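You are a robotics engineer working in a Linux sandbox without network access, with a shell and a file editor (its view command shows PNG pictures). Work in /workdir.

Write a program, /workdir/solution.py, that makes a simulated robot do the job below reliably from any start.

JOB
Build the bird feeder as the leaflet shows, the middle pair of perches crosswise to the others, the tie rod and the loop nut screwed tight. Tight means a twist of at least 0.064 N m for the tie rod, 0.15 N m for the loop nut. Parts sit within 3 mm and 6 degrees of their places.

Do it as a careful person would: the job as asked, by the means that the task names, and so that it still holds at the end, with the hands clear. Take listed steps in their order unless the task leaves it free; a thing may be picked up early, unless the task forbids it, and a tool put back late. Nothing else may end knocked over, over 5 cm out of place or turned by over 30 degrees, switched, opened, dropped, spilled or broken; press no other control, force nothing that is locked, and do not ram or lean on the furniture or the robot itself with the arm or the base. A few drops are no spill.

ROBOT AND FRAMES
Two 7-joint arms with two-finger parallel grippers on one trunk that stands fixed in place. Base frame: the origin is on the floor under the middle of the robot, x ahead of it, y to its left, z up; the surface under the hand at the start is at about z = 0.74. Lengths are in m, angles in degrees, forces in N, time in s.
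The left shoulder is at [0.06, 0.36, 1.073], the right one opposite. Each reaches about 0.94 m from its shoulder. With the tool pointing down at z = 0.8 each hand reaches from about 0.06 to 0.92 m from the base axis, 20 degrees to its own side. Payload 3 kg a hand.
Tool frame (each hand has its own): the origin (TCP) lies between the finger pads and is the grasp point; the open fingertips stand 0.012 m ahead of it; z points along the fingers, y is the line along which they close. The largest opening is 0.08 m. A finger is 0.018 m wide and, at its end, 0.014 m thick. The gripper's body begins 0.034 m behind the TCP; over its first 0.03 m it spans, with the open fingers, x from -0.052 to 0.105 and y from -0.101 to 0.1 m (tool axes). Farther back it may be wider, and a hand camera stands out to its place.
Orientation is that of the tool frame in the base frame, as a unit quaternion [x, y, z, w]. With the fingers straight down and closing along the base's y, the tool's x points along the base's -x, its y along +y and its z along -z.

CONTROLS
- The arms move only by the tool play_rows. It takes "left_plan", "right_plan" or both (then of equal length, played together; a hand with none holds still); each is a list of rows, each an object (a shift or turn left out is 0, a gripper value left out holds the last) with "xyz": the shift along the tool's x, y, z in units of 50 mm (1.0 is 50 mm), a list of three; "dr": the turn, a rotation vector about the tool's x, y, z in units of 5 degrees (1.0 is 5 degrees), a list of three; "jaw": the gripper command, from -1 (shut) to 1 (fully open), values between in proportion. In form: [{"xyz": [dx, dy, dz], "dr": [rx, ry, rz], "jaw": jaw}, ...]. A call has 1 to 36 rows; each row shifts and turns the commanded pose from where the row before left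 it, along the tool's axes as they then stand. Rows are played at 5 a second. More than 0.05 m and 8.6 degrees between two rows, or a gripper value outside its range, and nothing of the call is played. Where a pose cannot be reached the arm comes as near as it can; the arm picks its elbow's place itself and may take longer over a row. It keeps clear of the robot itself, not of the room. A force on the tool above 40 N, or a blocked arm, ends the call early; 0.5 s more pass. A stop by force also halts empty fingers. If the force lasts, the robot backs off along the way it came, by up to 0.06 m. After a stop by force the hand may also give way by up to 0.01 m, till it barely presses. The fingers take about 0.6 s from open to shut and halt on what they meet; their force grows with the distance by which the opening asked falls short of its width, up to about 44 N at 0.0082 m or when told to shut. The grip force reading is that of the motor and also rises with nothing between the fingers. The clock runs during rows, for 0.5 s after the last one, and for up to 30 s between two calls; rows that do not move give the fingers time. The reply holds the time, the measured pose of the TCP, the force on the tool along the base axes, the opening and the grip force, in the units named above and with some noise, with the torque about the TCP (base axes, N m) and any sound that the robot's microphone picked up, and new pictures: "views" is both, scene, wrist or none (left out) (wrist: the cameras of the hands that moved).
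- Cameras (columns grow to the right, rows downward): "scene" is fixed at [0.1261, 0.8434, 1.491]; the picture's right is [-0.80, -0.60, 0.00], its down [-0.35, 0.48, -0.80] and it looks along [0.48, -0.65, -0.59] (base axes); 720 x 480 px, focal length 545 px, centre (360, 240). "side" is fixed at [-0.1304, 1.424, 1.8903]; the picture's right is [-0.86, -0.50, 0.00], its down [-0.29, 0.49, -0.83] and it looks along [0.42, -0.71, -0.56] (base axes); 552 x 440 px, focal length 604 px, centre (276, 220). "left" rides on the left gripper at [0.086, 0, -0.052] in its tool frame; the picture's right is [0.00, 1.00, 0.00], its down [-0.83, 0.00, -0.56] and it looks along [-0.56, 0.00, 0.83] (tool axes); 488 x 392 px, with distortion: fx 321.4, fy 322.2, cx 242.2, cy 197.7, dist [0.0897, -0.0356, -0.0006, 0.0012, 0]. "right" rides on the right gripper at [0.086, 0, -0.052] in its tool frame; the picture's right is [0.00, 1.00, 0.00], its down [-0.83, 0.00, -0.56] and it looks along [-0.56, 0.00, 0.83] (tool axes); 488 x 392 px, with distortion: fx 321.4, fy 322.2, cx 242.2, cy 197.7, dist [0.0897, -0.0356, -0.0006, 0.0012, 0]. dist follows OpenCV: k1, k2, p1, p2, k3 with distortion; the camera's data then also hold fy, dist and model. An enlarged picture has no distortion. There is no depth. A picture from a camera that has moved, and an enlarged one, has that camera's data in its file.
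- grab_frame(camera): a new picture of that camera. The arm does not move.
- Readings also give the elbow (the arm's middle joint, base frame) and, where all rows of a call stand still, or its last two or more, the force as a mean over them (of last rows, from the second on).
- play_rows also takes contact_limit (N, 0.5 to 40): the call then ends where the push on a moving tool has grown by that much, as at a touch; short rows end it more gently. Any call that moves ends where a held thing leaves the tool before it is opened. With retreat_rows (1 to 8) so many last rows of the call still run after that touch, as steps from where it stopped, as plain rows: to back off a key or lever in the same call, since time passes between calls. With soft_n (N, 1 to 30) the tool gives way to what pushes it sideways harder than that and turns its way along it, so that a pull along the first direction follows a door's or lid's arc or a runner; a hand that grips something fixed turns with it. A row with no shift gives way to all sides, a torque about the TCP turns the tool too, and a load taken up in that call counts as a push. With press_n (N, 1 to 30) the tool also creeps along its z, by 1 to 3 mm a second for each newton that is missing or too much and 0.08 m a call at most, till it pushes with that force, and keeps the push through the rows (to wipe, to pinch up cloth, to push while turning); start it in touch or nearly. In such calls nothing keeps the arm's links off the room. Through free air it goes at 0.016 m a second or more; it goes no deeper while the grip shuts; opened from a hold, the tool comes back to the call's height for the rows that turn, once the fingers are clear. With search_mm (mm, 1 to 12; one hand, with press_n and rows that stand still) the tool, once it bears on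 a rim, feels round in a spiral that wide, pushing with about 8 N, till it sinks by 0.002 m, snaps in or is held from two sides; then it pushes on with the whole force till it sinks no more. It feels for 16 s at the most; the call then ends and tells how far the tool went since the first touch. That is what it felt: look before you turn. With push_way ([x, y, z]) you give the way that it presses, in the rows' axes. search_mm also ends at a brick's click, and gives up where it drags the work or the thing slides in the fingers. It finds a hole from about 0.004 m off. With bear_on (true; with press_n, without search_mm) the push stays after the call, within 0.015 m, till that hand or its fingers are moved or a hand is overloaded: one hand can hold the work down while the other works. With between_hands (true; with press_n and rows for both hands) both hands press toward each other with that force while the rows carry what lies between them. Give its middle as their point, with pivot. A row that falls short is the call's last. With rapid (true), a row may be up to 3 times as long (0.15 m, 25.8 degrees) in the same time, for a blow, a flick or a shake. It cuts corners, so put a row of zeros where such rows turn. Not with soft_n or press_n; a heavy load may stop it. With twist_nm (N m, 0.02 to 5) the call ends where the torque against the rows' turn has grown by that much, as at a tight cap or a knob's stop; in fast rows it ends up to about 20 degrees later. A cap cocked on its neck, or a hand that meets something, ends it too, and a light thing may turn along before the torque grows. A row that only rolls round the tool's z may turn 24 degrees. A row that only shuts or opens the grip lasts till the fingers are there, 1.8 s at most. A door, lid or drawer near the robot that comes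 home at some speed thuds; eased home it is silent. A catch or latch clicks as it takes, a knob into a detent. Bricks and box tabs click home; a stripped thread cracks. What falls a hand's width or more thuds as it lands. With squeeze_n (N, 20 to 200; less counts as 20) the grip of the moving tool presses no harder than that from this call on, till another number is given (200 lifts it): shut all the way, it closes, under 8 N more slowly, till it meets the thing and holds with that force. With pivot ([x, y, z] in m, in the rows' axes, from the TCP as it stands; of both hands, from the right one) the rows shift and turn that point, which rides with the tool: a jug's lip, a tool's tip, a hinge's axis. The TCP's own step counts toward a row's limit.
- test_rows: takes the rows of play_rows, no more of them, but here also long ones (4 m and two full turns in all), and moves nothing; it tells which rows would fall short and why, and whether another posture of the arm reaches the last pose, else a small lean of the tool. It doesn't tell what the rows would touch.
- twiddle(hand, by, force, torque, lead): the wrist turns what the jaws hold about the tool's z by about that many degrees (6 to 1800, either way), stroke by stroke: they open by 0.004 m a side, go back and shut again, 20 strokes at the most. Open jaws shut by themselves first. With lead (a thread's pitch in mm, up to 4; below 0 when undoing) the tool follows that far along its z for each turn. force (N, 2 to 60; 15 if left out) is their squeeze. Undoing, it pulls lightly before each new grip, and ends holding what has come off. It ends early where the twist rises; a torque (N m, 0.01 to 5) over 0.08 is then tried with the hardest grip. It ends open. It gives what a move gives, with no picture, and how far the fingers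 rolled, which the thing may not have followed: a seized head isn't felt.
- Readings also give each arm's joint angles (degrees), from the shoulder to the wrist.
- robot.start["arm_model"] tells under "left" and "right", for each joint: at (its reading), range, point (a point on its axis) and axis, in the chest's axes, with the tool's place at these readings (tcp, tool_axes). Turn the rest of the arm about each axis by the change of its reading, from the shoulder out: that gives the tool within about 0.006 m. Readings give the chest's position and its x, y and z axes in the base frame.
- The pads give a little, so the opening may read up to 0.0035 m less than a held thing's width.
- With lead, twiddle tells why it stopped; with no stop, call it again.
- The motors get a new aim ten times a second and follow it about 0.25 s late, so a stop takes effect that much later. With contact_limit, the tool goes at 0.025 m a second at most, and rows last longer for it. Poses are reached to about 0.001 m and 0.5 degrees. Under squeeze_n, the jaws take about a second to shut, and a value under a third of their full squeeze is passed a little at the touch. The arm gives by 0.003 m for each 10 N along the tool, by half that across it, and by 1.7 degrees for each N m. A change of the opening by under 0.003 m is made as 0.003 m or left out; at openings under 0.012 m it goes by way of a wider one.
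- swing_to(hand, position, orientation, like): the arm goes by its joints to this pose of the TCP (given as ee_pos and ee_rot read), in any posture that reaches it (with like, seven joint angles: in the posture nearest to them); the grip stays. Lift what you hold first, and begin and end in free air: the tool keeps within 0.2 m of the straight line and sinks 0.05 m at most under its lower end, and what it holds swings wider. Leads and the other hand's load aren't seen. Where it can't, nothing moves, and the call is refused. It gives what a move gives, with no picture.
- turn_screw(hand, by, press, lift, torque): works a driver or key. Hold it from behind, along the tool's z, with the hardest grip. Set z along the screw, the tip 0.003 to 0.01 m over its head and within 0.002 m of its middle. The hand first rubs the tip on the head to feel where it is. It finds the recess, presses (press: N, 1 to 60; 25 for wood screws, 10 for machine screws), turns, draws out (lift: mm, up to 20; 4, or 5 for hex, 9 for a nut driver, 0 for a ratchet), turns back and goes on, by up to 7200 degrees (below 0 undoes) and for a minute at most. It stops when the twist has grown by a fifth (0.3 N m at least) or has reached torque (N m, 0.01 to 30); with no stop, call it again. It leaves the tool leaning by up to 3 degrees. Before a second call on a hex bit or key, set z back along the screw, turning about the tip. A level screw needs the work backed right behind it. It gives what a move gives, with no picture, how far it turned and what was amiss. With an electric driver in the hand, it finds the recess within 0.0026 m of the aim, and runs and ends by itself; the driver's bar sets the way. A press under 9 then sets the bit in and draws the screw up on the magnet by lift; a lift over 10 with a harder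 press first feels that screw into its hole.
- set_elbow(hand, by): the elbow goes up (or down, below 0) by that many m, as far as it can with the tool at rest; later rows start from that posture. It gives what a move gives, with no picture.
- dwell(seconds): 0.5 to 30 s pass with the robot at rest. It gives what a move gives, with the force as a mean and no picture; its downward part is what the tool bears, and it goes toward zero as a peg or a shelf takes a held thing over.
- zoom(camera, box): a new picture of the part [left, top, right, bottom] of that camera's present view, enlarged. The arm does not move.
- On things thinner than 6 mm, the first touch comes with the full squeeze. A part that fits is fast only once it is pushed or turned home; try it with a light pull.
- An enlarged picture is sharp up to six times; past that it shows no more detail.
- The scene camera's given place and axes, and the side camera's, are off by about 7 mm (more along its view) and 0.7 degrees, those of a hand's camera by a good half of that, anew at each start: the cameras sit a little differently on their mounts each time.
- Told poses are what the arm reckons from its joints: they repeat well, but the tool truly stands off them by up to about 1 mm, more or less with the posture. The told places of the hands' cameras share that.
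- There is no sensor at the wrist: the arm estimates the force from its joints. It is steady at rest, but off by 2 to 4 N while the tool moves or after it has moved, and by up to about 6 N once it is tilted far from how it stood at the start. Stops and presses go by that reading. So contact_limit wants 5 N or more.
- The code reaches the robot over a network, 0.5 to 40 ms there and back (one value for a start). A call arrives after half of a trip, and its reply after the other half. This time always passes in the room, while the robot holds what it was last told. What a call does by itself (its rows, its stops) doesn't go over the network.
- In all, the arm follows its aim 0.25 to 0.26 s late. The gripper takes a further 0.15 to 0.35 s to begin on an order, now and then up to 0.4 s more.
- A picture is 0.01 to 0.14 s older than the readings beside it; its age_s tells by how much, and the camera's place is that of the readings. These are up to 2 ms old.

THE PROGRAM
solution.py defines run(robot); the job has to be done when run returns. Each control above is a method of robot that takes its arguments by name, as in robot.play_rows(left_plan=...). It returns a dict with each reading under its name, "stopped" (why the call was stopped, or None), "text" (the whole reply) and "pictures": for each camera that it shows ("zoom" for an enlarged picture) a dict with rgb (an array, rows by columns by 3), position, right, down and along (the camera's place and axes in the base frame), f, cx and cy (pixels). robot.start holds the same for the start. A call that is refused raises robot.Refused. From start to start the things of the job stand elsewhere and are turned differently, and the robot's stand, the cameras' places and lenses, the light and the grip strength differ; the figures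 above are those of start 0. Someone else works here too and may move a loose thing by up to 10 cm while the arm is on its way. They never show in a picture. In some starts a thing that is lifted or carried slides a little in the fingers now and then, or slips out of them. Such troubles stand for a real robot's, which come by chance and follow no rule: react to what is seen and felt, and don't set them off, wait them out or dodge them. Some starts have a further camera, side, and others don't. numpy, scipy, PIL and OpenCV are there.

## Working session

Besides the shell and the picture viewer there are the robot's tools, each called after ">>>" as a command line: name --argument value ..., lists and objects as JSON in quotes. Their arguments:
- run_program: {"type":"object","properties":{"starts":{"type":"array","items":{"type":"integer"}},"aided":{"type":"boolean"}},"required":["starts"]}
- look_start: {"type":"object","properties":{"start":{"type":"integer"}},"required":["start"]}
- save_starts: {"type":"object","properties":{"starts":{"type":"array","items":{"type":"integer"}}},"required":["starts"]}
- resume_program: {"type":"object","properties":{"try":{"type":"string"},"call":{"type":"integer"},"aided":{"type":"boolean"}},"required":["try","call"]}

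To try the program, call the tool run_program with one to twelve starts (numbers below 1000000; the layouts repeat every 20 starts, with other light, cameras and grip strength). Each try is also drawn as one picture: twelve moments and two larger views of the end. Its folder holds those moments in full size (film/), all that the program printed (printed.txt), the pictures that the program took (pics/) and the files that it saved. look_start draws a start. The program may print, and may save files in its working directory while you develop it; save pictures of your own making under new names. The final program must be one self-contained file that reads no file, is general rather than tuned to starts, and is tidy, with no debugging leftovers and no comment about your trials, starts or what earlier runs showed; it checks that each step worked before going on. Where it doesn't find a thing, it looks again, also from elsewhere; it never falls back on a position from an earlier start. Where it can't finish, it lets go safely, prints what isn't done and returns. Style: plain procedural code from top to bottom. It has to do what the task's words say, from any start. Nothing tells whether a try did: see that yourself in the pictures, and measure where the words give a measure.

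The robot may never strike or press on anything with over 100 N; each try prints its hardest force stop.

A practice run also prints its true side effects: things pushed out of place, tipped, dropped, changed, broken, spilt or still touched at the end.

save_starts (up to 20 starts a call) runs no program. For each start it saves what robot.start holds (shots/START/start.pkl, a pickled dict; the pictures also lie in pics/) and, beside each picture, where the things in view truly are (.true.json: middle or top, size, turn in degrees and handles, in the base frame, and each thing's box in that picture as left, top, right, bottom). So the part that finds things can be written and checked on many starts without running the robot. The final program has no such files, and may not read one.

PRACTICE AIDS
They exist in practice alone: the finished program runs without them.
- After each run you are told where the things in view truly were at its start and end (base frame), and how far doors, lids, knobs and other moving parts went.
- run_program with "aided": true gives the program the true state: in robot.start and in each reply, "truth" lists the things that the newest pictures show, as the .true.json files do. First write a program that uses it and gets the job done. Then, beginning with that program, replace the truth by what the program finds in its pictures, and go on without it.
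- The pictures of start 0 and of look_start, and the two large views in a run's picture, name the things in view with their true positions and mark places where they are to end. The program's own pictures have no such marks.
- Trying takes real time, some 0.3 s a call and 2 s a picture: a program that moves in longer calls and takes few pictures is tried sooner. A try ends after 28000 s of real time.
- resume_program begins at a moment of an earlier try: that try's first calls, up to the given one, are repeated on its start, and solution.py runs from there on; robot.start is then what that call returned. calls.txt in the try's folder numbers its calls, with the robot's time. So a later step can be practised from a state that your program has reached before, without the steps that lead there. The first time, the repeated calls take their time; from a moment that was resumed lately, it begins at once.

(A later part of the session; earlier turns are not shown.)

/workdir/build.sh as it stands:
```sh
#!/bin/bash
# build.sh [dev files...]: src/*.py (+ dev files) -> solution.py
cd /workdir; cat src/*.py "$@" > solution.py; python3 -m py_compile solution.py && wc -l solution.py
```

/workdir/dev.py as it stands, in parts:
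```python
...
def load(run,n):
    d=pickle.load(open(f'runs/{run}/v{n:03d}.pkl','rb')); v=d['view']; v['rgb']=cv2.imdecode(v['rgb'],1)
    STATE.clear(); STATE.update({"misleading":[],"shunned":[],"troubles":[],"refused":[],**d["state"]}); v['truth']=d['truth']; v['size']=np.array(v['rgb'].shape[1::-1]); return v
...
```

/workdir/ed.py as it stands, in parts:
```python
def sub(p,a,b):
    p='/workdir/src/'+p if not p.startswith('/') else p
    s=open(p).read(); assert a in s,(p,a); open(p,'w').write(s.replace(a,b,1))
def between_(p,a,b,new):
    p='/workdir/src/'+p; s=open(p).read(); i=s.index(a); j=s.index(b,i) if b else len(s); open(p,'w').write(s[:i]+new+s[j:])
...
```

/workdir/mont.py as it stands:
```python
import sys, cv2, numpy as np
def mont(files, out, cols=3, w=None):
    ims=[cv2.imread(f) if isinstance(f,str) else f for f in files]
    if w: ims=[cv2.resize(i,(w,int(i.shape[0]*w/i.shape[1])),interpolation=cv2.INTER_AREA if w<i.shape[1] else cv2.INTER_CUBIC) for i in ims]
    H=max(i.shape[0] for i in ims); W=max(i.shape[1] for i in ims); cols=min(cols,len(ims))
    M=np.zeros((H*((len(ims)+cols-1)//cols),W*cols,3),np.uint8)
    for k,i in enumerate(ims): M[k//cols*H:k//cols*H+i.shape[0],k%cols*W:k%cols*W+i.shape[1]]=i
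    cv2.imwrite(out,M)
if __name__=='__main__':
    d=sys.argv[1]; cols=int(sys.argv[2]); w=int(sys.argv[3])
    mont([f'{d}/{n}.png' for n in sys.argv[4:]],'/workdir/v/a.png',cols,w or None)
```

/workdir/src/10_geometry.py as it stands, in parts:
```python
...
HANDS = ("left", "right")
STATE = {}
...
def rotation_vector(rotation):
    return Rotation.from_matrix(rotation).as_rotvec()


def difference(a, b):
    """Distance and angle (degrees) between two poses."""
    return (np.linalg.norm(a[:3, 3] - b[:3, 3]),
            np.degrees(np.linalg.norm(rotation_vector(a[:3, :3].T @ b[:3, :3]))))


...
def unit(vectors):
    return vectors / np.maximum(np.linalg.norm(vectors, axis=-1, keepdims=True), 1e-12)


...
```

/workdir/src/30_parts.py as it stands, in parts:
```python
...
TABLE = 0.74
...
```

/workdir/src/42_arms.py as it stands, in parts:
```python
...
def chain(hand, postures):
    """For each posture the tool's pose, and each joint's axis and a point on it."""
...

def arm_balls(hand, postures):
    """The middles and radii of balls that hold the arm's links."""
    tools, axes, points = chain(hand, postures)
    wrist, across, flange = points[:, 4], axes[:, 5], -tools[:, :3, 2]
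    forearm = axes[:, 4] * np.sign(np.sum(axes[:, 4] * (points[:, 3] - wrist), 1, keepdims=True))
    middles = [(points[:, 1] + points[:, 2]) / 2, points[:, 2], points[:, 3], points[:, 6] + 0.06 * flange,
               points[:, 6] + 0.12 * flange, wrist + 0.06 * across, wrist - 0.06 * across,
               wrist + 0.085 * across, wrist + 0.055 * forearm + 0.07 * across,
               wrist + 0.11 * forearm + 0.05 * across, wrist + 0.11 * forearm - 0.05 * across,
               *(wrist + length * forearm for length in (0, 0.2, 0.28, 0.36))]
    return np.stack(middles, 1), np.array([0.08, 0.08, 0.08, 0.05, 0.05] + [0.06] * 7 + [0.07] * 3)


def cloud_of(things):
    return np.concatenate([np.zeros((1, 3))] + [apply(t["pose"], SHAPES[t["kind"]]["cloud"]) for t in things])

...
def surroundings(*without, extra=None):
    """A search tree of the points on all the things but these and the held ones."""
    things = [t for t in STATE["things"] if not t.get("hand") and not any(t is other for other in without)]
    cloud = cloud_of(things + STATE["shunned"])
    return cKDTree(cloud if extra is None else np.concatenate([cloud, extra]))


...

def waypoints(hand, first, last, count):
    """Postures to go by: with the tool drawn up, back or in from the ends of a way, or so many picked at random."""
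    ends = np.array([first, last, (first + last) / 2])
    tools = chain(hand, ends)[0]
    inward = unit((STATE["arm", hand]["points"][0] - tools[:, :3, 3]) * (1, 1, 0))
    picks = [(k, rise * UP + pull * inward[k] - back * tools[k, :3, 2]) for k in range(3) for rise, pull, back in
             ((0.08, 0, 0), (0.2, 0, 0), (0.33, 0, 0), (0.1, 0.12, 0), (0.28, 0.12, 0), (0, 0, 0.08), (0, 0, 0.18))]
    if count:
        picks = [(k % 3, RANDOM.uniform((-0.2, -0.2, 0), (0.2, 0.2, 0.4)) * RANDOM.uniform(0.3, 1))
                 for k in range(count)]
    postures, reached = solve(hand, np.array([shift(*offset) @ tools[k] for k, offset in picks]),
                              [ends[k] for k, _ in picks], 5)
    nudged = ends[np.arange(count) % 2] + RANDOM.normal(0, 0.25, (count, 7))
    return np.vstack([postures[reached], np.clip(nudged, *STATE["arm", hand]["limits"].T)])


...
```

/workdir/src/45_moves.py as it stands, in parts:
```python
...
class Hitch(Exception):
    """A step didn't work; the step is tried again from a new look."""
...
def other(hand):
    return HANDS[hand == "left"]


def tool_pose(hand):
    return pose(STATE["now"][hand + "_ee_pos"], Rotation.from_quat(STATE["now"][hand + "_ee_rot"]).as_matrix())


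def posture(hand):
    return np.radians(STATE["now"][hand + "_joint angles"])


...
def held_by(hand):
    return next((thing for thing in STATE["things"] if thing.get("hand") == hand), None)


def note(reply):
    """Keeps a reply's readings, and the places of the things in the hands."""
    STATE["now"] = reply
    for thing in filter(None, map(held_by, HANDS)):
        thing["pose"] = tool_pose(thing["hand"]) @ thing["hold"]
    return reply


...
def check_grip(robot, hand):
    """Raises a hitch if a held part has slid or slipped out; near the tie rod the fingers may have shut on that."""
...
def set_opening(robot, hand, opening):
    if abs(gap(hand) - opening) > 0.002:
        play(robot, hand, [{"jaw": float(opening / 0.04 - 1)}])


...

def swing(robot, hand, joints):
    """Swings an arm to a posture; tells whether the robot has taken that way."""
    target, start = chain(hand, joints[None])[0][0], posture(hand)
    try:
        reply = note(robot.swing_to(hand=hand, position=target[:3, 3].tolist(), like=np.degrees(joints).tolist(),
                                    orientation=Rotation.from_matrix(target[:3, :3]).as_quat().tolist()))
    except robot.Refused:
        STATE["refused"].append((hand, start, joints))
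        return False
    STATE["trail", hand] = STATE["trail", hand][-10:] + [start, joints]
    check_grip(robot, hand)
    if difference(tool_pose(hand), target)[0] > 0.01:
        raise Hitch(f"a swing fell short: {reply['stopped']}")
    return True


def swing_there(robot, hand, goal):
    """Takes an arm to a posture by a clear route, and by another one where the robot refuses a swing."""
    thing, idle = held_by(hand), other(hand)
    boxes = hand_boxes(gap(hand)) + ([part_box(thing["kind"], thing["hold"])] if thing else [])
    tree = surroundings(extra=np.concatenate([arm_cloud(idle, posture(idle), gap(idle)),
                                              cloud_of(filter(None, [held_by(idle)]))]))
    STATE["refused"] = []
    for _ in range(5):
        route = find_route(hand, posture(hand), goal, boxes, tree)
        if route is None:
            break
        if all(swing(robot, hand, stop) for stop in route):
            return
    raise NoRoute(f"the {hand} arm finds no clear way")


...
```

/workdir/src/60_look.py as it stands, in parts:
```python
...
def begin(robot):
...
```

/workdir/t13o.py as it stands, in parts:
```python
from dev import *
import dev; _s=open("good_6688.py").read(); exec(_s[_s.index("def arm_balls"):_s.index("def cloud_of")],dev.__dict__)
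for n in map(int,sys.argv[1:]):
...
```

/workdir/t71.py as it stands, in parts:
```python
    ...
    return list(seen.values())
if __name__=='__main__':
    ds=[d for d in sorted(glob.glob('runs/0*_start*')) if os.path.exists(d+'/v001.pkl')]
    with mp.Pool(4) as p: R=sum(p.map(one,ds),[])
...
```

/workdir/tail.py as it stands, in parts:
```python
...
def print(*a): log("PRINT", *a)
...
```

```bash
cd /workdir && cat > t74.py <<'EOF'
from dev import *
for n in (150,153,154,156,157):
    v=load('042_start19',n); print(n,[(t['name'],t['centre'],t['yaw']) for t in v['truth'] if t['name'] in('feeder dish','tie rod')], STATE['now']['left_joint angles'], STATE['now']['left_elbow'], STATE['now']['time_s'])
load('042_start19',154); b=posture('left'); s,g=STATE['trail','left'][-2:]
print(STATE['now']['text'])
ps=s+np.linspace(0,1,21)[:,None]*(g-s); T=chain('left',ps)[0]
tree=surroundings()
for p,t in zip(ps,T):
    m,r=arm_balls('left',p[None]); d=tree.query(m[0])[0]-r
    print(np.degrees(p).round(), np.round(difference(t,tool_pose('left')),3), d.argmin(), d.min().round(3))
EOF
python3 t74.py; ls runs/042_start19/film; cat runs/042_start19/printed.txt | tail -5
```

```text
150 [('feeder dish', [0.387, 0.18, 0.75], 58.0), ('tie rod', [0.387, 0.18, 0.896], -92.0)] [5.5, -22.6, 7.4, 149.2, 23.6, 61.9, -122.5] [0.0131, 0.3539, 1.396] 1067.2
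153 [('feeder dish', [0.387, 0.18, 0.75], 58.0), ('tie rod', [0.387, 0.18, 0.896], -92.0)] [11.3, 41.9, 37.1, 105.0, -34.2, 45.0, -87.0] [0.3049, 0.2601, 1.264] 1091.7
154 [('feeder dish', [0.387, 0.18, 0.75], 58.0), ('tie rod', [0.387, 0.18, 0.896], -92.0)] [41.2, 72.4, 10.6, 31.9, 6.6, 111.2, 26.7] [0.295, 0.1339, 1.091] 1097.7
156 [('feeder dish', [0.387, 0.18, 0.75], 58.0), ('tie rod', [0.387, 0.18, 0.896], -92.0)] [2.5, -20.0, -5.3, 127.1, 11.0, 80.8, -124.9] [0.029, 0.3689, 1.398] 1113.0
157 [('feeder dish', [0.387, 0.18, 0.75], 58.0), ('tie rod', [0.387, 0.18, 0.896], -92.0)] [29.5, -19.8, -4.8, 131.4, -2.1, 68.6, -154.5] [0.0371, 0.3808, 1.398] 1123.8
time_s: 1097.7
left_ee_pos: [0.4957, -0.1543, 0.8675]
left_ee_rot: [0.175, 0.927, 0.06, -0.327]
left_ft_force: [-0.9, 0.6, -0.5]
left_wrist_torque: [0.03, 0.0, 0.05]
left_finger_gap: 0.0066
left_grasp_force: 30.5
left_joint angles: [41.2, 72.4, 10.6, 31.9, 6.6, 111.2, 26.7]
left_elbow: [0.295, 0.1339, 1.091]
right_ee_pos: [0.3301, -0.5796, 1.1696]
right_ee_rot: [-0.002, 1.0, 0.0, 0.002]
right_ft_force: [0.1, 0.6, -0.2]
right_wrist_torque: [-0.09, 0.0, -0.26]
right_finger_gap: 0.0218
right_grasp_force: 0.0
right_joint angles: [-13.1, -41.6, -19.8, 139.7, -13.1, 80.3, -26.1]
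right_elbow: [-0.0942, -0.3528, 1.361]
the left forearm leant on something, up to 40 N
chest position: [0.0, 0.0001, 1.0731]
chest axes: [[1.0, 0.0, 0.0], [0.0, 1.0, 0.0], [0.0, 0.0, 1.0]]
stops so far: 1
stopped (left hand): the arm was blocked (forearm on something outside); the commanded pose is now the measured one
[ 11.  42.  37. 105. -34.  45. -87.] [  0.069 134.988] 12 0.089
[ 12.  42.  36. 105. -27.  45. -81.] [  0.065 125.186] 12 0.089
[ 12.  42.  36. 104. -21.  45. -75.] [  0.06 115.48] 12 0.088
[ 12.  42.  35. 104. -14.  45. -69.] [  0.055 105.946] 12 0.088
[ 13.  42.  35. 103.  -7.  45. -63.] [ 0.049 96.682] 9 0.084
[ 13.  42.  34. 103.  -0.  45. -56.] [ 0.043 87.81 ] 9 0.079
[ 13.  43.  34. 102.   6.  45. -50.] [ 0.036 79.497] 9 0.075
[ 13.  43.  33. 102.  13.  45. -44.] [ 0.028 71.966] 9 0.071
[ 14.  43.  33. 101.  20.  44. -38.] [ 0.02  65.512] 9 0.067
[ 14.  43.  32. 101.  26.  44. -32.] [ 0.011 60.498] 9 0.064
[ 14.  43.  32. 100.  33.  44. -26.] [ 0.004 57.312] 9 0.061
[ 15.  43.  31. 100.  40.  44. -20.] [ 0.009 56.27 ] 9 0.058
[ 15.  43.  31.  99.  47.  44. -14.] [ 0.019 57.483] 9 0.057
[15. 43. 30. 99. 53. 44. -8.] [ 0.029 60.806] 9 0.056
[15. 44. 30. 98. 60. 44. -1.] [ 0.04  65.903] 9 0.056
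[16. 44. 29. 98. 67. 44.  5.] [ 0.051 72.38 ] 9 0.056
[16. 44. 29. 98. 74. 44. 11.] [ 0.063 79.877] 9 0.058
[16. 44. 28. 97. 80. 44. 17.] [ 0.074 88.105] 9 0.06
[16. 44. 28. 97. 87. 44. 23.] [ 0.086 96.846] 9 0.063
[17. 44. 27. 96. 94. 44. 29.] [  0.097 105.938] 9 0.066
[ 17.  44.  27.  96. 101.  44.  35.] [  0.109 115.259] 9 0.07
00_0s.png
01_64s.png
02_126s.png
03_200s.png
04_299s.png
05_418s.png
06_575s.png
07_794s.png
08_1037s.png
09_1278s.png
10_1499s.png
11_1695s.png
```

```bash
cd /workdir && cat > t75.py <<'EOF'
from dev import *
import multiprocessing as mp
def one(d):
    calls=[l.split() for l in open(d+'/calls.txt') if l[0].isdigit()]; calls=[(float(c[1]),c[3],len(c)) for c in calls]
    sw=[(t,t-calls[k-1][0]) for k,(t,n,L) in enumerate(calls) if n=='swing_to' and k]
    out=[]; seen=set(); t0=0
    for f in sorted(glob.glob(d+'/v*.pkl')):
        s=pickle.load(open(f,'rb'))['state']
        if ('trail','left') not in s: return []
        new={}
        for h in HANDS:
            t=s['trail',h]
            for k in range(0,len(t),2):
                key=(h,t[k].tobytes(),t[k+1].tobytes())
                if key not in seen: seen.add(key); new.setdefault(h,[]).append((h,t[k],t[k+1]))
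        t1=s['now']['time_s']; mine=[x for x in sw if t0<x[0]<=t1]; t0=t1
        if len(new)==1:
            (h,L),=new.items()
            if len(L)==len(mine): out+=[(d,f[-7:-4],*l,m[1],k,np.radians(s['now'][other(h)+'_joint angles'])) for k,(l,m) in enumerate(zip(L,mine))]
    return out
if __name__=='__main__':
    ds=[d for d in sorted(glob.glob('runs/0*_start*')) if os.path.exists(d+'/v001.pkl') and d>'runs/036']
    with mp.Pool(4) as p: R=sum(p.map(one,ds),[])
    pickle.dump(R,open('v/swings2.pkl','wb')); print(len(R))
    im=np.full((700,1000,3),255,np.uint8)
    for d,n,h,a,g,dt,k,o in R:
        cv2.circle(im,(int(np.degrees(np.abs(a-g).max())*3),699-int(dt*50)),2,(255,0,0) if k else (0,0,255),-1)
    for t in range(14): cv2.putText(im,str(t),(970,699-t*50),0,.5,(0,0,0))
    cv2.imwrite('v/a.png',im)
EOF
python3 t75.py; head -5 runs/042_start19/calls.txt
```

```text
967
1 2.3 s swing_to
2 4.5 s swing_to
3 4.5 s zoom
4 5.8 s swing_to
5 5.8 s zoom
```

View /workdir/v/a.png

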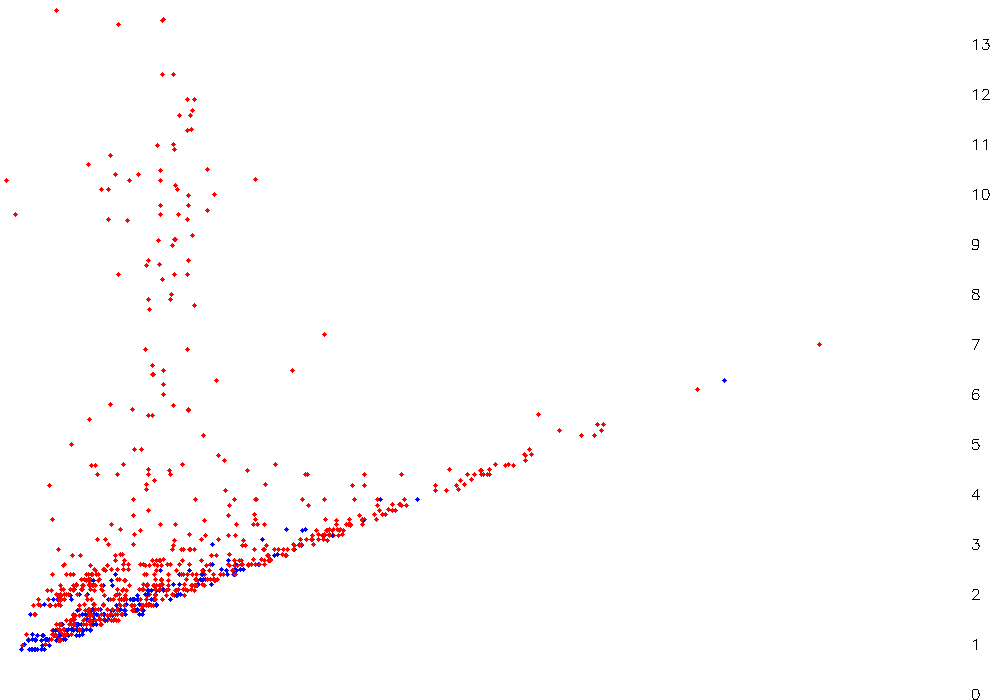

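```bash
cd /workdir && cat > d_sw.py <<'EOF'

def run(robot):
    begin(robot)
    set_opening(robot, "left", 0.01)
    def go(q, name):
        q = np.radians(q); a = posture("left"); t0 = STATE["now"]["time_s"]; T = chain("left", q[None])[0][0]
        try:
            r = note(robot.swing_to(hand="left", position=T[:3, 3].tolist(), like=np.degrees(q).tolist(), orientation=Rotation.from_matrix(T[:3, :3]).as_quat().tolist()))
            print(name, f"{r['time_s'] - t0:.1f}s exp {0.7 + np.degrees(np.abs(q - a).max()) / 45:.1f}", r["left_joint angles"], r["stopped"])
        except robot.Refused as e: print(name, "refused", e)
    s = np.array([11.4, 41.9, 37., 105., -34.2, 45., -87.]); g = np.array([17.0602, 44.235, 26.6544, 95.6955, 100.6524, 43.698, 35.2982])
    d = np.array([-25, -20, 0, 0, 0, 0, 0])
    go(s + d, "s high"); go(g + d, "g high"); go(s + d, "s high")
    d = np.array([-20, 0, 0, 0, 0, 0, 0])
    go(s + d, "s left"); go(g + d, "g left"); go(s + d, "s left")
    for k in range(1, 6): go(s + d + (g - s) * k / 5, f"piece {k}")
    go(s + d, "s left"); go(s, "s"); go(g, "g")
    robot.grab_frame(camera="scene")
EOF
./build.sh d_sw.py
```

```text
2651 solution.py
```

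>>> run_program --starts '[19]' --aided true

```text
start 19: the program ran to its end; ended at 34 s after 16 calls; force stops 0; side effects: none; picture: runs/043_start19/film.png
truly, at the start (base frame, m): feeder dish middle [0.401, 0.18, 0.75], turned -85.0 degrees; seed cone middle [0.593, 0.454, 0.754], turned -11.0 degrees; port block middle [0.476, 0.498, 0.759], turned -131.0 degrees; perch middle [0.334, 0.059, 0.746], turned 87.0 degrees; perch middle [0.449, -0.004, 0.746], turned 86.0 degrees; seed tube middle [0.674, 0.422, 0.765], turned 90.0 degrees; port block middle [0.507, 0.348, 0.759], turned -26.0 degrees; perch middle [0.653, -0.036, 0.761], turned -180.0 degrees; perch middle [0.653, -0.072, 0.761], turned -180.0 degrees; seed tube middle [0.581, 0.553, 0.765], turned -137.0 degrees; port block middle [0.625, 0.146, 0.759], turned -46.0 degrees; perch middle [0.653, -0.108, 0.761], turned -180.0 degrees; perch middle [0.653, -0.144, 0.761], turned -180.0 degrees; seed tube middle [0.389, 0.615, 0.765], turned -151.0 degrees; feeder roof middle [0.409, -0.34, 0.76], turned -9.0 degrees; tie rod middle [0.676, -0.191, 0.888], turned -90.0 degrees
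truly, at the end (base frame, m): feeder dish middle [0.401, 0.18, 0.75], turned -85.0 degrees; seed cone middle [0.593, 0.454, 0.754], turned -11.0 degrees; port block middle [0.476, 0.498, 0.759], turned -131.0 degrees; perch middle [0.334, 0.059, 0.746], turned 87.0 degrees; perch middle [0.449, -0.004, 0.746], turned 86.0 degrees; seed tube middle [0.674, 0.422, 0.765], turned 90.0 degrees; port block middle [0.507, 0.348, 0.759], turned -26.0 degrees; perch middle [0.653, -0.036, 0.761], turned -180.0 degrees; perch middle [0.653, -0.072, 0.761], turned -180.0 degrees; seed tube middle [0.581, 0.553, 0.765], turned -137.0 degrees; port block middle [0.625, 0.146, 0.759], turned -46.0 degrees; perch middle [0.653, -0.108, 0.761], turned -180.0 degrees; perch middle [0.653, -0.144, 0.761], turned -180.0 degrees; seed tube middle [0.389, 0.615, 0.765], turned -151.0 degrees; feeder roof middle [0.409, -0.34, 0.76], turned -9.0 degrees; tie rod middle [0.676, -0.191, 0.888], turned -90.0 degrees
s high 2.6s exp 2.5 [-12.4, 21.5, 35.6, 105.1, -33.4, 44.6, -87.5] None
g high 3.9s exp 3.7 [-8.9, 24.5, 27.8, 95.6, 100.4, 43.4, 35.3] None
s high 3.9s exp 3.7 [-11.4, 21.2, 34.4, 105.3, -32.8, 44.2, -87.8] None
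s left 1.3s exp 1.2 [-8.6, 41.9, 37.0, 105.1, -34.5, 45.0, -86.4] None
g left 3.9s exp 3.7 [-3.6, 44.5, 27.6, 95.6, 99.9, 43.1, 35.5] None
s left 3.9s exp 3.7 [-8.5, 41.9, 37.0, 104.9, -34.3, 45.1, -87.2] None
piece 1 1.3s exp 1.3 [-7.2, 42.2, 34.8, 103.1, -7.2, 44.7, -62.5] None
piece 2 1.4s exp 1.3 [-6.3, 42.8, 32.8, 101.1, 19.8, 44.9, -37.9] None
piece 3 1.4s exp 1.3 [-5.3, 43.3, 31.0, 99.4, 46.3, 44.2, -13.1] None
piece 4 1.3s exp 1.3 [-4.2, 43.8, 28.9, 97.5, 73.5, 43.9, 11.3] None
piece 5 1.4s exp 1.3 [-3.0, 44.3, 26.8, 95.5, 100.3, 43.4, 35.7] None
s left 3.9s exp 3.7 [-8.7, 41.9, 37.1, 105.0, -34.0, 45.1, -87.3] None
s 2.0s exp 1.1 [11.1, 42.0, 37.2, 105.0, -34.3, 45.1, -86.9] None
g refused it found no way there; nothing moved
```

```bash
cd /workdir && python3 - <<'EOF'
s=open('d_sw.py').read()
a=s.index('    d = np.array([-25'); 
s=s[:a]+'''    STATE["floor"] = TABLE; q = np.radians([-13.1, -41.6, -19.8, 139.7, -13.1, 80.3, -26.1]); swing(robot, "right", q); set_opening(robot, "right", 0.022)
    go(s, "s"); go(g, "g"); go(s, "s")
    for k in range(1, 6): go(s + (g - s) * k / 5, f"piece {k}")
    go(s, "s"); go(g, "g")
    robot.grab_frame(camera="scene")
'''
open('d_sw.py','w').write(s)
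EOF
./build.sh d_sw.py
```

```text
2649 solution.py
```

>>> run_program --starts '[19]' --aided true

```text
start 19: the program ran to its end; ended at 31 s after 14 calls; force stops 0; side effects: none; picture: runs/044_start19/film.png
truly, at the start (base frame, m): feeder dish middle [0.401, 0.18, 0.75], turned -85.0 degrees; seed cone middle [0.593, 0.454, 0.754], turned -11.0 degrees; port block middle [0.476, 0.498, 0.759], turned -131.0 degrees; perch middle [0.334, 0.059, 0.746], turned 87.0 degrees; perch middle [0.449, -0.004, 0.746], turned 86.0 degrees; seed tube middle [0.674, 0.422, 0.765], turned 90.0 degrees; port block middle [0.507, 0.348, 0.759], turned -26.0 degrees; perch middle [0.653, -0.036, 0.761], turned -180.0 degrees; perch middle [0.653, -0.072, 0.761], turned -180.0 degrees; seed tube middle [0.581, 0.553, 0.765], turned -137.0 degrees; port block middle [0.625, 0.146, 0.759], turned -46.0 degrees; perch middle [0.653, -0.108, 0.761], turned -180.0 degrees; perch middle [0.653, -0.144, 0.761], turned -180.0 degrees; seed tube middle [0.389, 0.615, 0.765], turned -151.0 degrees; feeder roof middle [0.409, -0.34, 0.76], turned -9.0 degrees; tie rod middle [0.676, -0.191, 0.888], turned -90.0 degrees
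truly, at the end (base frame, m): feeder dish middle [0.401, 0.18, 0.75], turned -85.0 degrees; seed cone middle [0.593, 0.454, 0.754], turned -11.0 degrees; port block middle [0.476, 0.498, 0.759], turned -131.0 degrees; perch middle [0.334, 0.059, 0.746], turned 87.0 degrees; perch middle [0.449, -0.004, 0.746], turned 86.0 degrees; seed tube middle [0.674, 0.422, 0.765], turned 90.0 degrees; port block middle [0.507, 0.348, 0.759], turned -26.0 degrees; perch middle [0.653, -0.036, 0.761], turned -180.0 degrees; perch middle [0.653, -0.072, 0.761], turned -180.0 degrees; seed tube middle [0.581, 0.553, 0.765], turned -137.0 degrees; port block middle [0.625, 0.146, 0.759], turned -46.0 degrees; perch middle [0.653, -0.108, 0.761], turned -180.0 degrees; perch middle [0.653, -0.144, 0.761], turned -180.0 degrees; seed tube middle [0.389, 0.615, 0.765], turned -151.0 degrees; feeder roof middle [0.409, -0.34, 0.76], turned -9.0 degrees; tie rod middle [0.676, -0.191, 0.888], turned -90.0 degrees
s 2.8s exp 2.5 [12.1, 41.6, 36.2, 105.1, -33.4, 44.6, -87.4] None
g 3.9s exp 3.7 [16.2, 44.5, 27.7, 95.7, 100.3, 43.2, 35.1] None
s 3.9s exp 3.7 [12.0, 41.4, 36.2, 105.4, -33.5, 44.3, -87.4] None
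piece 1 1.4s exp 1.3 [12.2, 42.4, 35.3, 103.2, -7.6, 44.5, -61.9] None
piece 2 1.3s exp 1.3 [13.0, 43.1, 33.6, 101.5, 19.3, 44.0, -37.7] None
piece 3 1.4s exp 1.3 [13.9, 43.7, 31.8, 99.4, 45.8, 44.2, -12.9] None
piece 4 1.3s exp 1.3 [16.2, 43.8, 28.4, 97.4, 73.7, 44.4, 10.9] None
piece 5 1.4s exp 1.3 [16.5, 44.3, 27.4, 95.7, 100.6, 43.0, 35.3] None
s 4.0s exp 3.7 [11.6, 41.9, 36.8, 104.8, -33.8, 45.1, -87.4] None
g 3.9s exp 3.7 [16.1, 44.7, 27.8, 95.6, 100.1, 43.3, 35.3] None
```

```bash
cd /workdir && cat > d_sw.py <<'EOF'

def run(robot):
    import pickle, zlib, base64
    STATE.update(pickle.loads(zlib.decompress(base64.b64decode(ARMS))), things=[]); note(robot.start)
    def go(q, name):
        q = np.radians(q); a = posture("left"); t0 = STATE["now"]["time_s"]; T = chain("left", q[None])[0][0]
        try:
            r = note(robot.swing_to(hand="left", position=T[:3, 3].tolist(), like=np.degrees(q).tolist(), orientation=Rotation.from_matrix(T[:3, :3]).as_quat().tolist()))
            print(name, f"{r['time_s'] - t0:.1f}s exp {0.7 + np.degrees(np.abs(q - a).max()) / 45:.1f}", r["left_joint angles"], r["stopped"])
        except robot.Refused as e: print(name, "refused", e)
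        robot.grab_frame(camera="scene")
    s = np.array([11.4, 41.9, 37., 105., -34.2, 45., -87.]); g = np.array([17.0602, 44.235, 26.6544, 95.6955, 100.6524, 43.698, 35.2982])
    for k in range(1, 6): go(s + (g - s) * k / 5, f"piece {k}")
    go(s, "s"); go(g, "g"); go(s, "s"); go(g, "g")
EOF
python3 - <<'EOF'
from dev import *
import zlib,base64
load('042_start19',153)
open('d_arms.py','w').write('\nARMS = %r\n'%base64.b64encode(zlib.compress(pickle.dumps({k:STATE[k] for k in (('arm','left'),('arm','right'))}))).decode())
EOF
./build.sh d_arms.py d_sw.py
```

```text
2649 solution.py
```

>>> resume_program --try "042_start19" --call 658 --aided true

```text
start 19: the program ran to its end; ended at 1106 s after 18 calls; force stops 0; side effects: bf perch5 is still touched; picture: runs/045_start19/film.png
truly, at the start (base frame, m): feeder dish middle [0.401, 0.18, 0.75], turned -85.0 degrees; seed cone middle [0.593, 0.454, 0.754], turned -11.0 degrees; port block middle [0.476, 0.498, 0.759], turned -131.0 degrees; perch middle [0.334, 0.059, 0.746], turned 87.0 degrees; perch middle [0.449, -0.004, 0.746], turned 86.0 degrees; seed tube middle [0.674, 0.422, 0.765], turned 90.0 degrees; port block middle [0.507, 0.348, 0.759], turned -26.0 degrees; perch middle [0.653, -0.036, 0.761], turned -180.0 degrees; perch middle [0.653, -0.072, 0.761], turned -180.0 degrees; seed tube middle [0.581, 0.553, 0.765], turned -137.0 degrees; port block middle [0.625, 0.146, 0.759], turned -46.0 degrees; perch middle [0.653, -0.108, 0.761], turned -180.0 degrees; perch middle [0.653, -0.144, 0.761], turned -180.0 degrees; seed tube middle [0.389, 0.615, 0.765], turned -151.0 degrees; feeder roof middle [0.409, -0.34, 0.76], turned -9.0 degrees; tie rod middle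 [0.676, -0.191, 0.888], turned -90.0 degrees
truly, at the end (base frame, m): feeder dish middle [0.387, 0.18, 0.75], turned 58.0 degrees; seed cone middle [0.386, 0.18, 0.774], turned 118.0 degrees; port block middle [0.386, 0.18, 0.93], turned -122.0 degrees; perch middle [0.438, 0.148, 0.843], turned -32.0 degrees; perch middle [0.418, 0.233, 0.765], turned 58.0 degrees; seed tube middle [0.674, 0.422, 0.765], turned 90.0 degrees; port block middle [0.387, 0.181, 0.774], turned 58.0 degrees; perch middle [0.355, 0.129, 0.765], turned -122.0 degrees; perch middle [0.334, 0.212, 0.843], turned 148.0 degrees; seed tube middle [0.386, 0.181, 0.813], turned -122.0 degrees; port block middle [0.386, 0.18, 0.852], turned 148.0 degrees; perch middle [0.418, 0.232, 0.921], turned 58.0 degrees; perch middle [0.514, -0.165, 0.872], turned 179.0 degrees; seed tube middle [0.386, 0.18, 0.891], turned 148.0 degrees; feeder roof middle [0.409, -0.34, 0.76], turned -9.0 degrees; tie rod middle [0.387, 0.18, 0.896], turned -91.0 degrees
piece 1 1.3s exp 1.3 [12.3, 42.5, 35.2, 103.1, -7.5, 44.8, -62.5] None
piece 2 1.5s exp 1.3 [13.4, 43.1, 33.2, 101.1, 19.3, 44.6, -37.8] None
piece 3 1.5s exp 1.3 [14.1, 43.6, 31.6, 99.4, 46.3, 44.1, -13.8] None
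piece 4 1.4s exp 1.3 [15.8, 43.8, 28.9, 97.5, 73.7, 44.0, 11.0] None
piece 5 1.4s exp 1.3 [16.2, 44.6, 27.6, 95.6, 100.4, 43.4, 35.0] None
s 3.5s exp 3.7 [34.2, 70.2, 15.5, 38.8, 16.9, 105.1, 43.7] stopped (left hand): the arm was blocked (forearm on something outside); the commanded pose is now the measured one
g 1.1s exp 2.6 [34.3, 70.0, 15.6, 38.3, 17.0, 105.1, 44.0] stopped (left hand): the arm was blocked (forearm on something outside); the commanded pose is now the measured one
s refused it found no way there; nothing moved
g refused it found no way there; nothing moved
```

```bash
cd /workdir && ls runs/045_start19/pics runs/045_start19/film; python3 - <<'EOF'
import cv2,glob,numpy as np
f=sorted(glob.glob('/workdir/runs/045_start19/pics/*scene.png'))
ims=[cv2.imread(x) for x in f]; print(len(ims))
cv2.imwrite('/workdir/v/a.png',cv2.resize(np.vstack([np.hstack([ims[-7],ims[-5]]),np.hstack([ims[-4],ims[-3]])]),None,fx=.95,fy=.95))
EOF
```

```text
runs/045_start19/film:
00_0s.png
01_64s.png
02_142s.png
03_200s.png
04_299s.png
05_418s.png
06_643s.png
07_882s.png
08_1092s.png
09_1098s.png
10_1105s.png
11_1106s.png

runs/045_start19/pics:
711_scene.json
711_scene.png
713_scene.json
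713_scene.png
715_scene.json
715_scene.png
717_scene.json
717_scene.png
719_scene.json
719_scene.png
721_scene.json
721_scene.png
723_scene.json
723_scene.png
725_scene.json
725_scene.png
727_scene.json
727_scene.png
9
```

View /workdir/v/a.png

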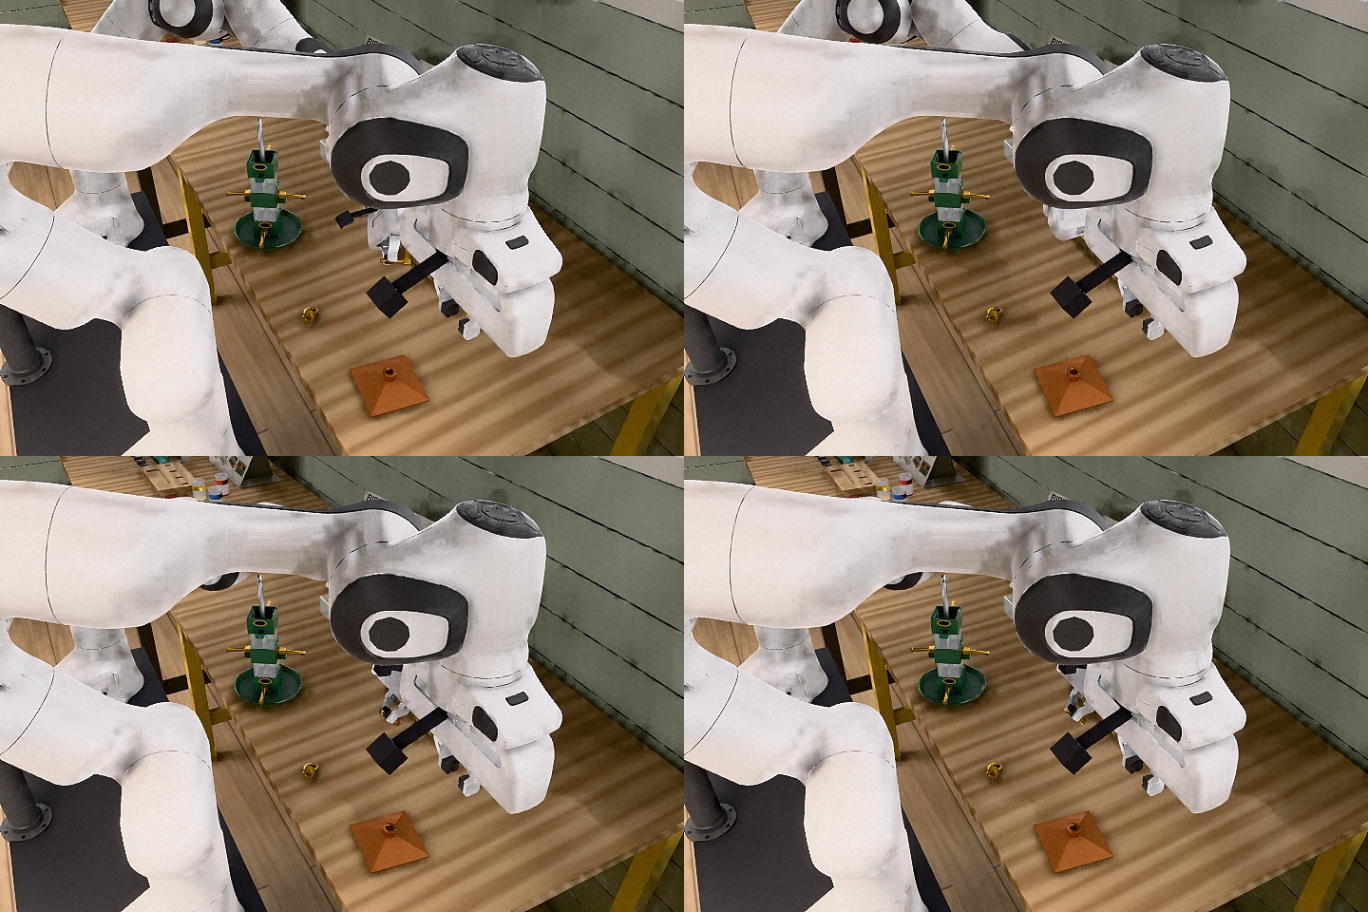

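View /workdir/runs/045_start19/film.png

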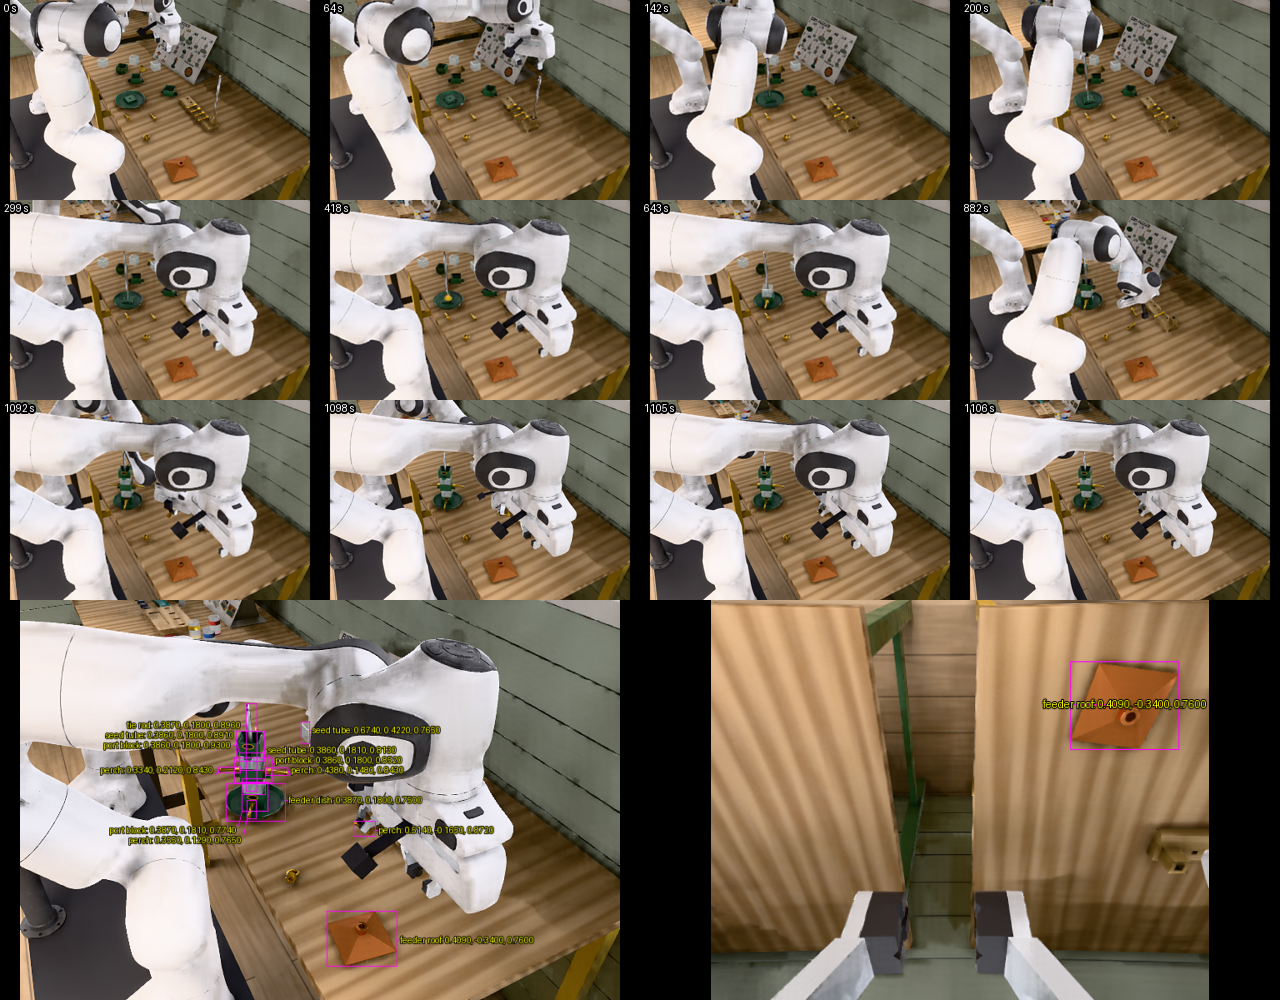

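```bash
cd /workdir && cat > t76.py <<'EOF'
from dev import *
load('042_start19',154); s,g=STATE['trail','left'][-2:]
t=np.linspace(0,1,201); T=chain('left',s+t[:,None]*(g-s))[0]
for b in (posture('left'),np.radians([34.2, 70.2, 15.5, 38.8, 16.9, 105.1, 43.7])):
    B=chain('left',b[None])[0][0]; d=np.linalg.norm(T[:,:3,3]-B[:3,3],axis=1); k=d.argmin()
    print('share',t[k],'tcp off',d[k],'up',B[2,:3],'planned up',T[k,2,:3],'ends',T[0,2,:3],T[-1,2,:3], 'angle share',np.arccos(B[2,:3]@T[0,2,:3])/np.arccos(T[-1,2,:3]@T[0,2,:3]))
    print(np.degrees(rotation_vector(B[:3,:3]@T[k,:3,:3].T)))
R=pickle.load(open('v/swings2.pkl','rb')); D=[]
for d,n,h,a,g,dt,k,o in R:
    t=np.linspace(0,1,11)[:,None]; U=chain(h,a+t*(g-a))[0][:,2,:3]; D.append(np.degrees(np.linalg.norm(U-unit(U[0]+t*(U[-1]-U[0])),axis=1).max()))
print(np.histogram(D,[0,2,4,8,16,32,200]))
EOF
python3 t76.py; grep -n "swing fell short" -B2 -A2 runs/040_start430/printed.txt
```

```text
share 0.51 tcp off 0.003844104952053777 up [ 0.6261 -0.0028 -0.7798] planned up [-0.0197 -0.7003 -0.7136] ends [-0.0057 -0.0013 -1.    ] [ 0.9787 -0.0203 -0.2045] angle share 0.4977509426132315
[55.5546 12.3225 -0.732 ]
share 0.585 tcp off 0.0029684481286674953 up [ 0.7147 -0.019  -0.6992] planned up [ 0.1544 -0.7553 -0.6369] ends [-0.0057 -0.0013 -1.    ] [ 0.9787 -0.0203 -0.2045] angle share 0.5853250649593063
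[49.4539 24.6338 -1.6297]
(array([477, 131, 151,  99,  90,  19]), array([  0,   2,   4,   8,  16,  32, 200]))
1-Fitting the tube: the fingers have missed the tube.
2:Fitting the perch: a swing fell short: stopped (right hand): the arm was blocked (forearm on something outside); the commanded pose is now the measured one.
3-Fitting the perch: the perch can't be fitted as it was held.
4-The feeder is built.
```

```bash
cd /workdir && cat ed.py; cat > t77.py <<'EOF'
from dev import *
load('042_start19',154); tree=surroundings()
for b in (posture('left'),np.radians([34.2, 70.2, 15.5, 38.8, 16.9, 105.1, 43.7])):
    m,r=arm_balls('left',b[None]); d,i=tree.query(m[0]); print((d-r).round(3))
    tools,axes,points=chain('left',b[None]); w=points[0,4]; f=axes[0,4]*np.sign(axes[0,4]@(points[0,3]-w)); a=axes[0,3]; top=np.array([.387,.18,1.0395])
    print('rod top from elbow: along forearm',(top-points[0,3])@f,'along elbow axis',(top-points[0,3])@a,'third',(top-points[0,3])@np.cross(f,a), 'wrist third',(w-points[0,3])@np.cross(f,a))
EOF
python3 t77.py
```

```text
def sub(p,a,b):
    p='/workdir/src/'+p if not p.startswith('/') else p
    s=open(p).read(); assert a in s,(p,a); open(p,'w').write(s.replace(a,b,1))
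def between_(p,a,b,new):
    p='/workdir/src/'+p; s=open(p).read(); i=s.index(a); j=s.index(b,i) if b else len(s); open(p,'w').write(s[:i]+new+s[j:])
L='60_look.py'; M='45_moves.py'; A='42_arms.py'; H='70_handle.py'; B='80_build.py'; P='30_parts.py'; F='55_find.py'; E='50_edges.py'
[0.159 0.083 0.032 0.155 0.192 0.217 0.261 0.213 0.237 0.197 0.238 0.233 0.134 0.09  0.079]
rod top from elbow: along forearm -0.04056627017474005 along elbow axis 0.10476399644682316 third 0.024916467481298544 wrist third -0.08250177781057581
[0.158 0.081 0.017 0.142 0.18  0.205 0.247 0.199 0.217 0.179 0.22  0.22  0.116 0.074 0.071]
rod top from elbow: along forearm -0.05480515745104787 along elbow axis 0.07575171093855096 third 0.0327727471026833 wrist third -0.08250177781057581
```

```bash
cd /workdir && python3 - <<'EOF'
from ed import *
between_(A,'def arm_balls','def cloud_of','''def arm_balls(hand, postures):
    """The middles and radii of balls that hold the arm's links."""
    tools, axes, points = chain(hand, postures)
    elbow, wrist, across, flange = points[:, 3], points[:, 4], axes[:, 5], -tools[:, :3, 2]
    forearm = axes[:, 4] * np.sign(np.sum(axes[:, 4] * (elbow - wrist), 1, keepdims=True))
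    middles = [(points[:, 1] + points[:, 2]) / 2, points[:, 2], elbow, points[:, 6] + 0.06 * flange,
               points[:, 6] + 0.12 * flange, wrist + 0.06 * across, wrist - 0.06 * across,
               wrist + 0.085 * across, wrist + 0.055 * forearm + 0.07 * across,
               wrist + 0.11 * forearm + 0.05 * across, wrist + 0.11 * forearm - 0.05 * across,
               *(wrist + length * forearm for length in (0, 0.2, 0.28, 0.36)),
               elbow + 0.055 * axes[:, 3], elbow - 0.055 * axes[:, 3]]
    return np.stack(middles, 1), np.array([0.08, 0.08, 0.08, 0.05, 0.05] + [0.06] * 7 + [0.07] * 5)


''')
sub(A,'def waypoints(','''def stages(hand, first, last):
    """The stops that keep a swing with a part to the straight way; between stops the robot evens out the tilt."""
    shares = np.linspace(0, 1, 11)[:, None]
    ups = chain(hand, first + shares * (last - first))[0][:, 2, :3]
    sway = np.linalg.norm(ups - unit(ups[0] + shares * (ups[-1] - ups[0])), axis=1).max()
    middle = (first + last) / 2
    return stages(hand, first, middle) + stages(hand, middle, last) if sway > 0.05 else [last]


def waypoints(''')
between_(M,'def swing(robot','def swing_there','''def swing(robot, hand, goal):
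    """Swings an arm to a posture; tells whether the robot has taken that way."""
    for joints in stages(hand, posture(hand), goal) if held_by(hand) else [goal]:
        target, start = chain(hand, joints[None])[0][0], posture(hand)
        try:
            reply = note(robot.swing_to(hand=hand, position=target[:3, 3].tolist(), like=np.degrees(joints).tolist(),
                                        orientation=Rotation.from_matrix(target[:3, :3]).as_quat().tolist()))
        except robot.Refused:
            STATE["refused"].append((hand, start, goal))
            return False
        STATE["trail", hand] = STATE["trail", hand][-14:] + [start, joints]
        check_grip(robot, hand)
        if difference(tool_pose(hand), target)[0] > 0.01:
            raise Hitch(f"a swing fell short: {reply['stopped']}")
    return True


''')
EOF
grep -n "def unit" -A3 src/10_geometry.py; cat > t78.py <<'EOF'
from dev import *
load('042_start19',154)
R=pickle.load(open('v/swings2.pkl','rb')); print(np.bincount([len(stages(h,a,g)) for d,n,h,a,g,dt,k,o in R])); print(len(stages('left',*STATE['trail','left'][-2:])))
EOF
python3 t78.py; cat t13.py | head -30
```

```text
68:def unit(vectors):
69-    return vectors / np.maximum(np.linalg.norm(vectors, axis=-1, keepdims=True), 1e-12)
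70-
71-
[  0 537 259  30 133   4   1   1   2]
7
from dev import *
for n in map(int,sys.argv[1:]):
    st=true_world(n); STATE['now']=st; things_of('dish')[0]['built']=True
    for hand, side in (("left", 1), ("right", -1)): STATE["home", hand] = reach_paths(hand, [[shift(0.33, 0.58 * side, 1.17) @ tool(0)]], surroundings())[0][0]
    for hand in HANDS:
        p=st['pictures'][hand]; STATE['lens',hand]=p['f'],np.array([p['cx'],p['cy']]),np.array(p['rgb'].shape[1::-1]); STATE['mount',hand]=np.eye(4)
    STATE["area"] = Delaunay([thing["pose"][:2, 3] for thing in STATE["things"] if thing["kind"] != "leaflet"])
    STATE['things'].append(dict(kind='nut',pose=shift(.40,-.38,0)@turn('z',40*n)@RESTS['nut'][1],score=1))
    out=[]; t0=time.time()
    for step in LEAFLET:
        kind=step['kind']; fits={h:fitting_options(step,h) for h in HANDS}; fitters={h:[w['grip'] for w in ws] for h,ws in fits.items() if ws}
        things=[t for t in things_of(kind) if not t.get('built')]
        plans=[(w['cost']+f['cost'],t,w,f) for t in things for h in fitters for f in fits[h] for w in ways_to_take(t,h,[f['grip']])[:1]]
        if not fitters: out.append(kind+':NOFIT'); break
        if plans: c,t,w,f=min(plans,key=lambda p:p[0]); how=w['hand'][0].upper()
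        else:
            t=things[0]; takes=sorted(best_of_each_grip(sorted((w for h in HANDS for w in ways_to_take(t,h,FITTING[kind]+CARRYING[kind])),key=cost_of)),key=cost_of)
            r=plan_relay(t,takes,fitters); ho=None if r else plan_handover(t,takes,fitters); how='relay' if r else 'hand'+ho['hand'][0] if ho else 'NONE%d'%len(takes); f=min((w for ws in fits.values() for w in ws),key=cost_of); c=f['cost']
        if f['angle']: move_things(built_things(),spin(f['angle']))
        if kind=='perch':
            h=f['hand']; f2=ways_to_fit(step,h,[f['grip']])[0]; now=dict(st); T=chain(h,f2['posture'][None])[0][0]
            now[h+'_joint angles']=np.degrees(f2['posture']); now[h+'_ee_pos']=T[:3,3]; now[h+'_ee_rot']=Rotation.from_matrix(T[:3,:3]).as_quat(); now[h+'_finger_gap']=.013; now[other(h)+'_joint angles']=np.degrees(STATE['home',other(h)]); STATE['now']=now
            t.update(hand=h,hold=inverse(f['grip']['pose'])); t['pose']=T@t['hold']; t1=time.time(); ws=watching_postures(t,f2['place']); how+=f"[d{heading(f2['place']):.0f} w{len(ws)} {time.time()-t1:.0f}s]"; t['hand']=None; STATE['now']=st
        t.update(pose=seat_of(step,f['seat']),built=True,standing=False); out.append(f"{kind[:2]}:{how}{f['angle'] or ''}({c:.1f})")
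    print(n,' '.join(out),f'{time.time()-t0:.0f}s',flush=True)
```

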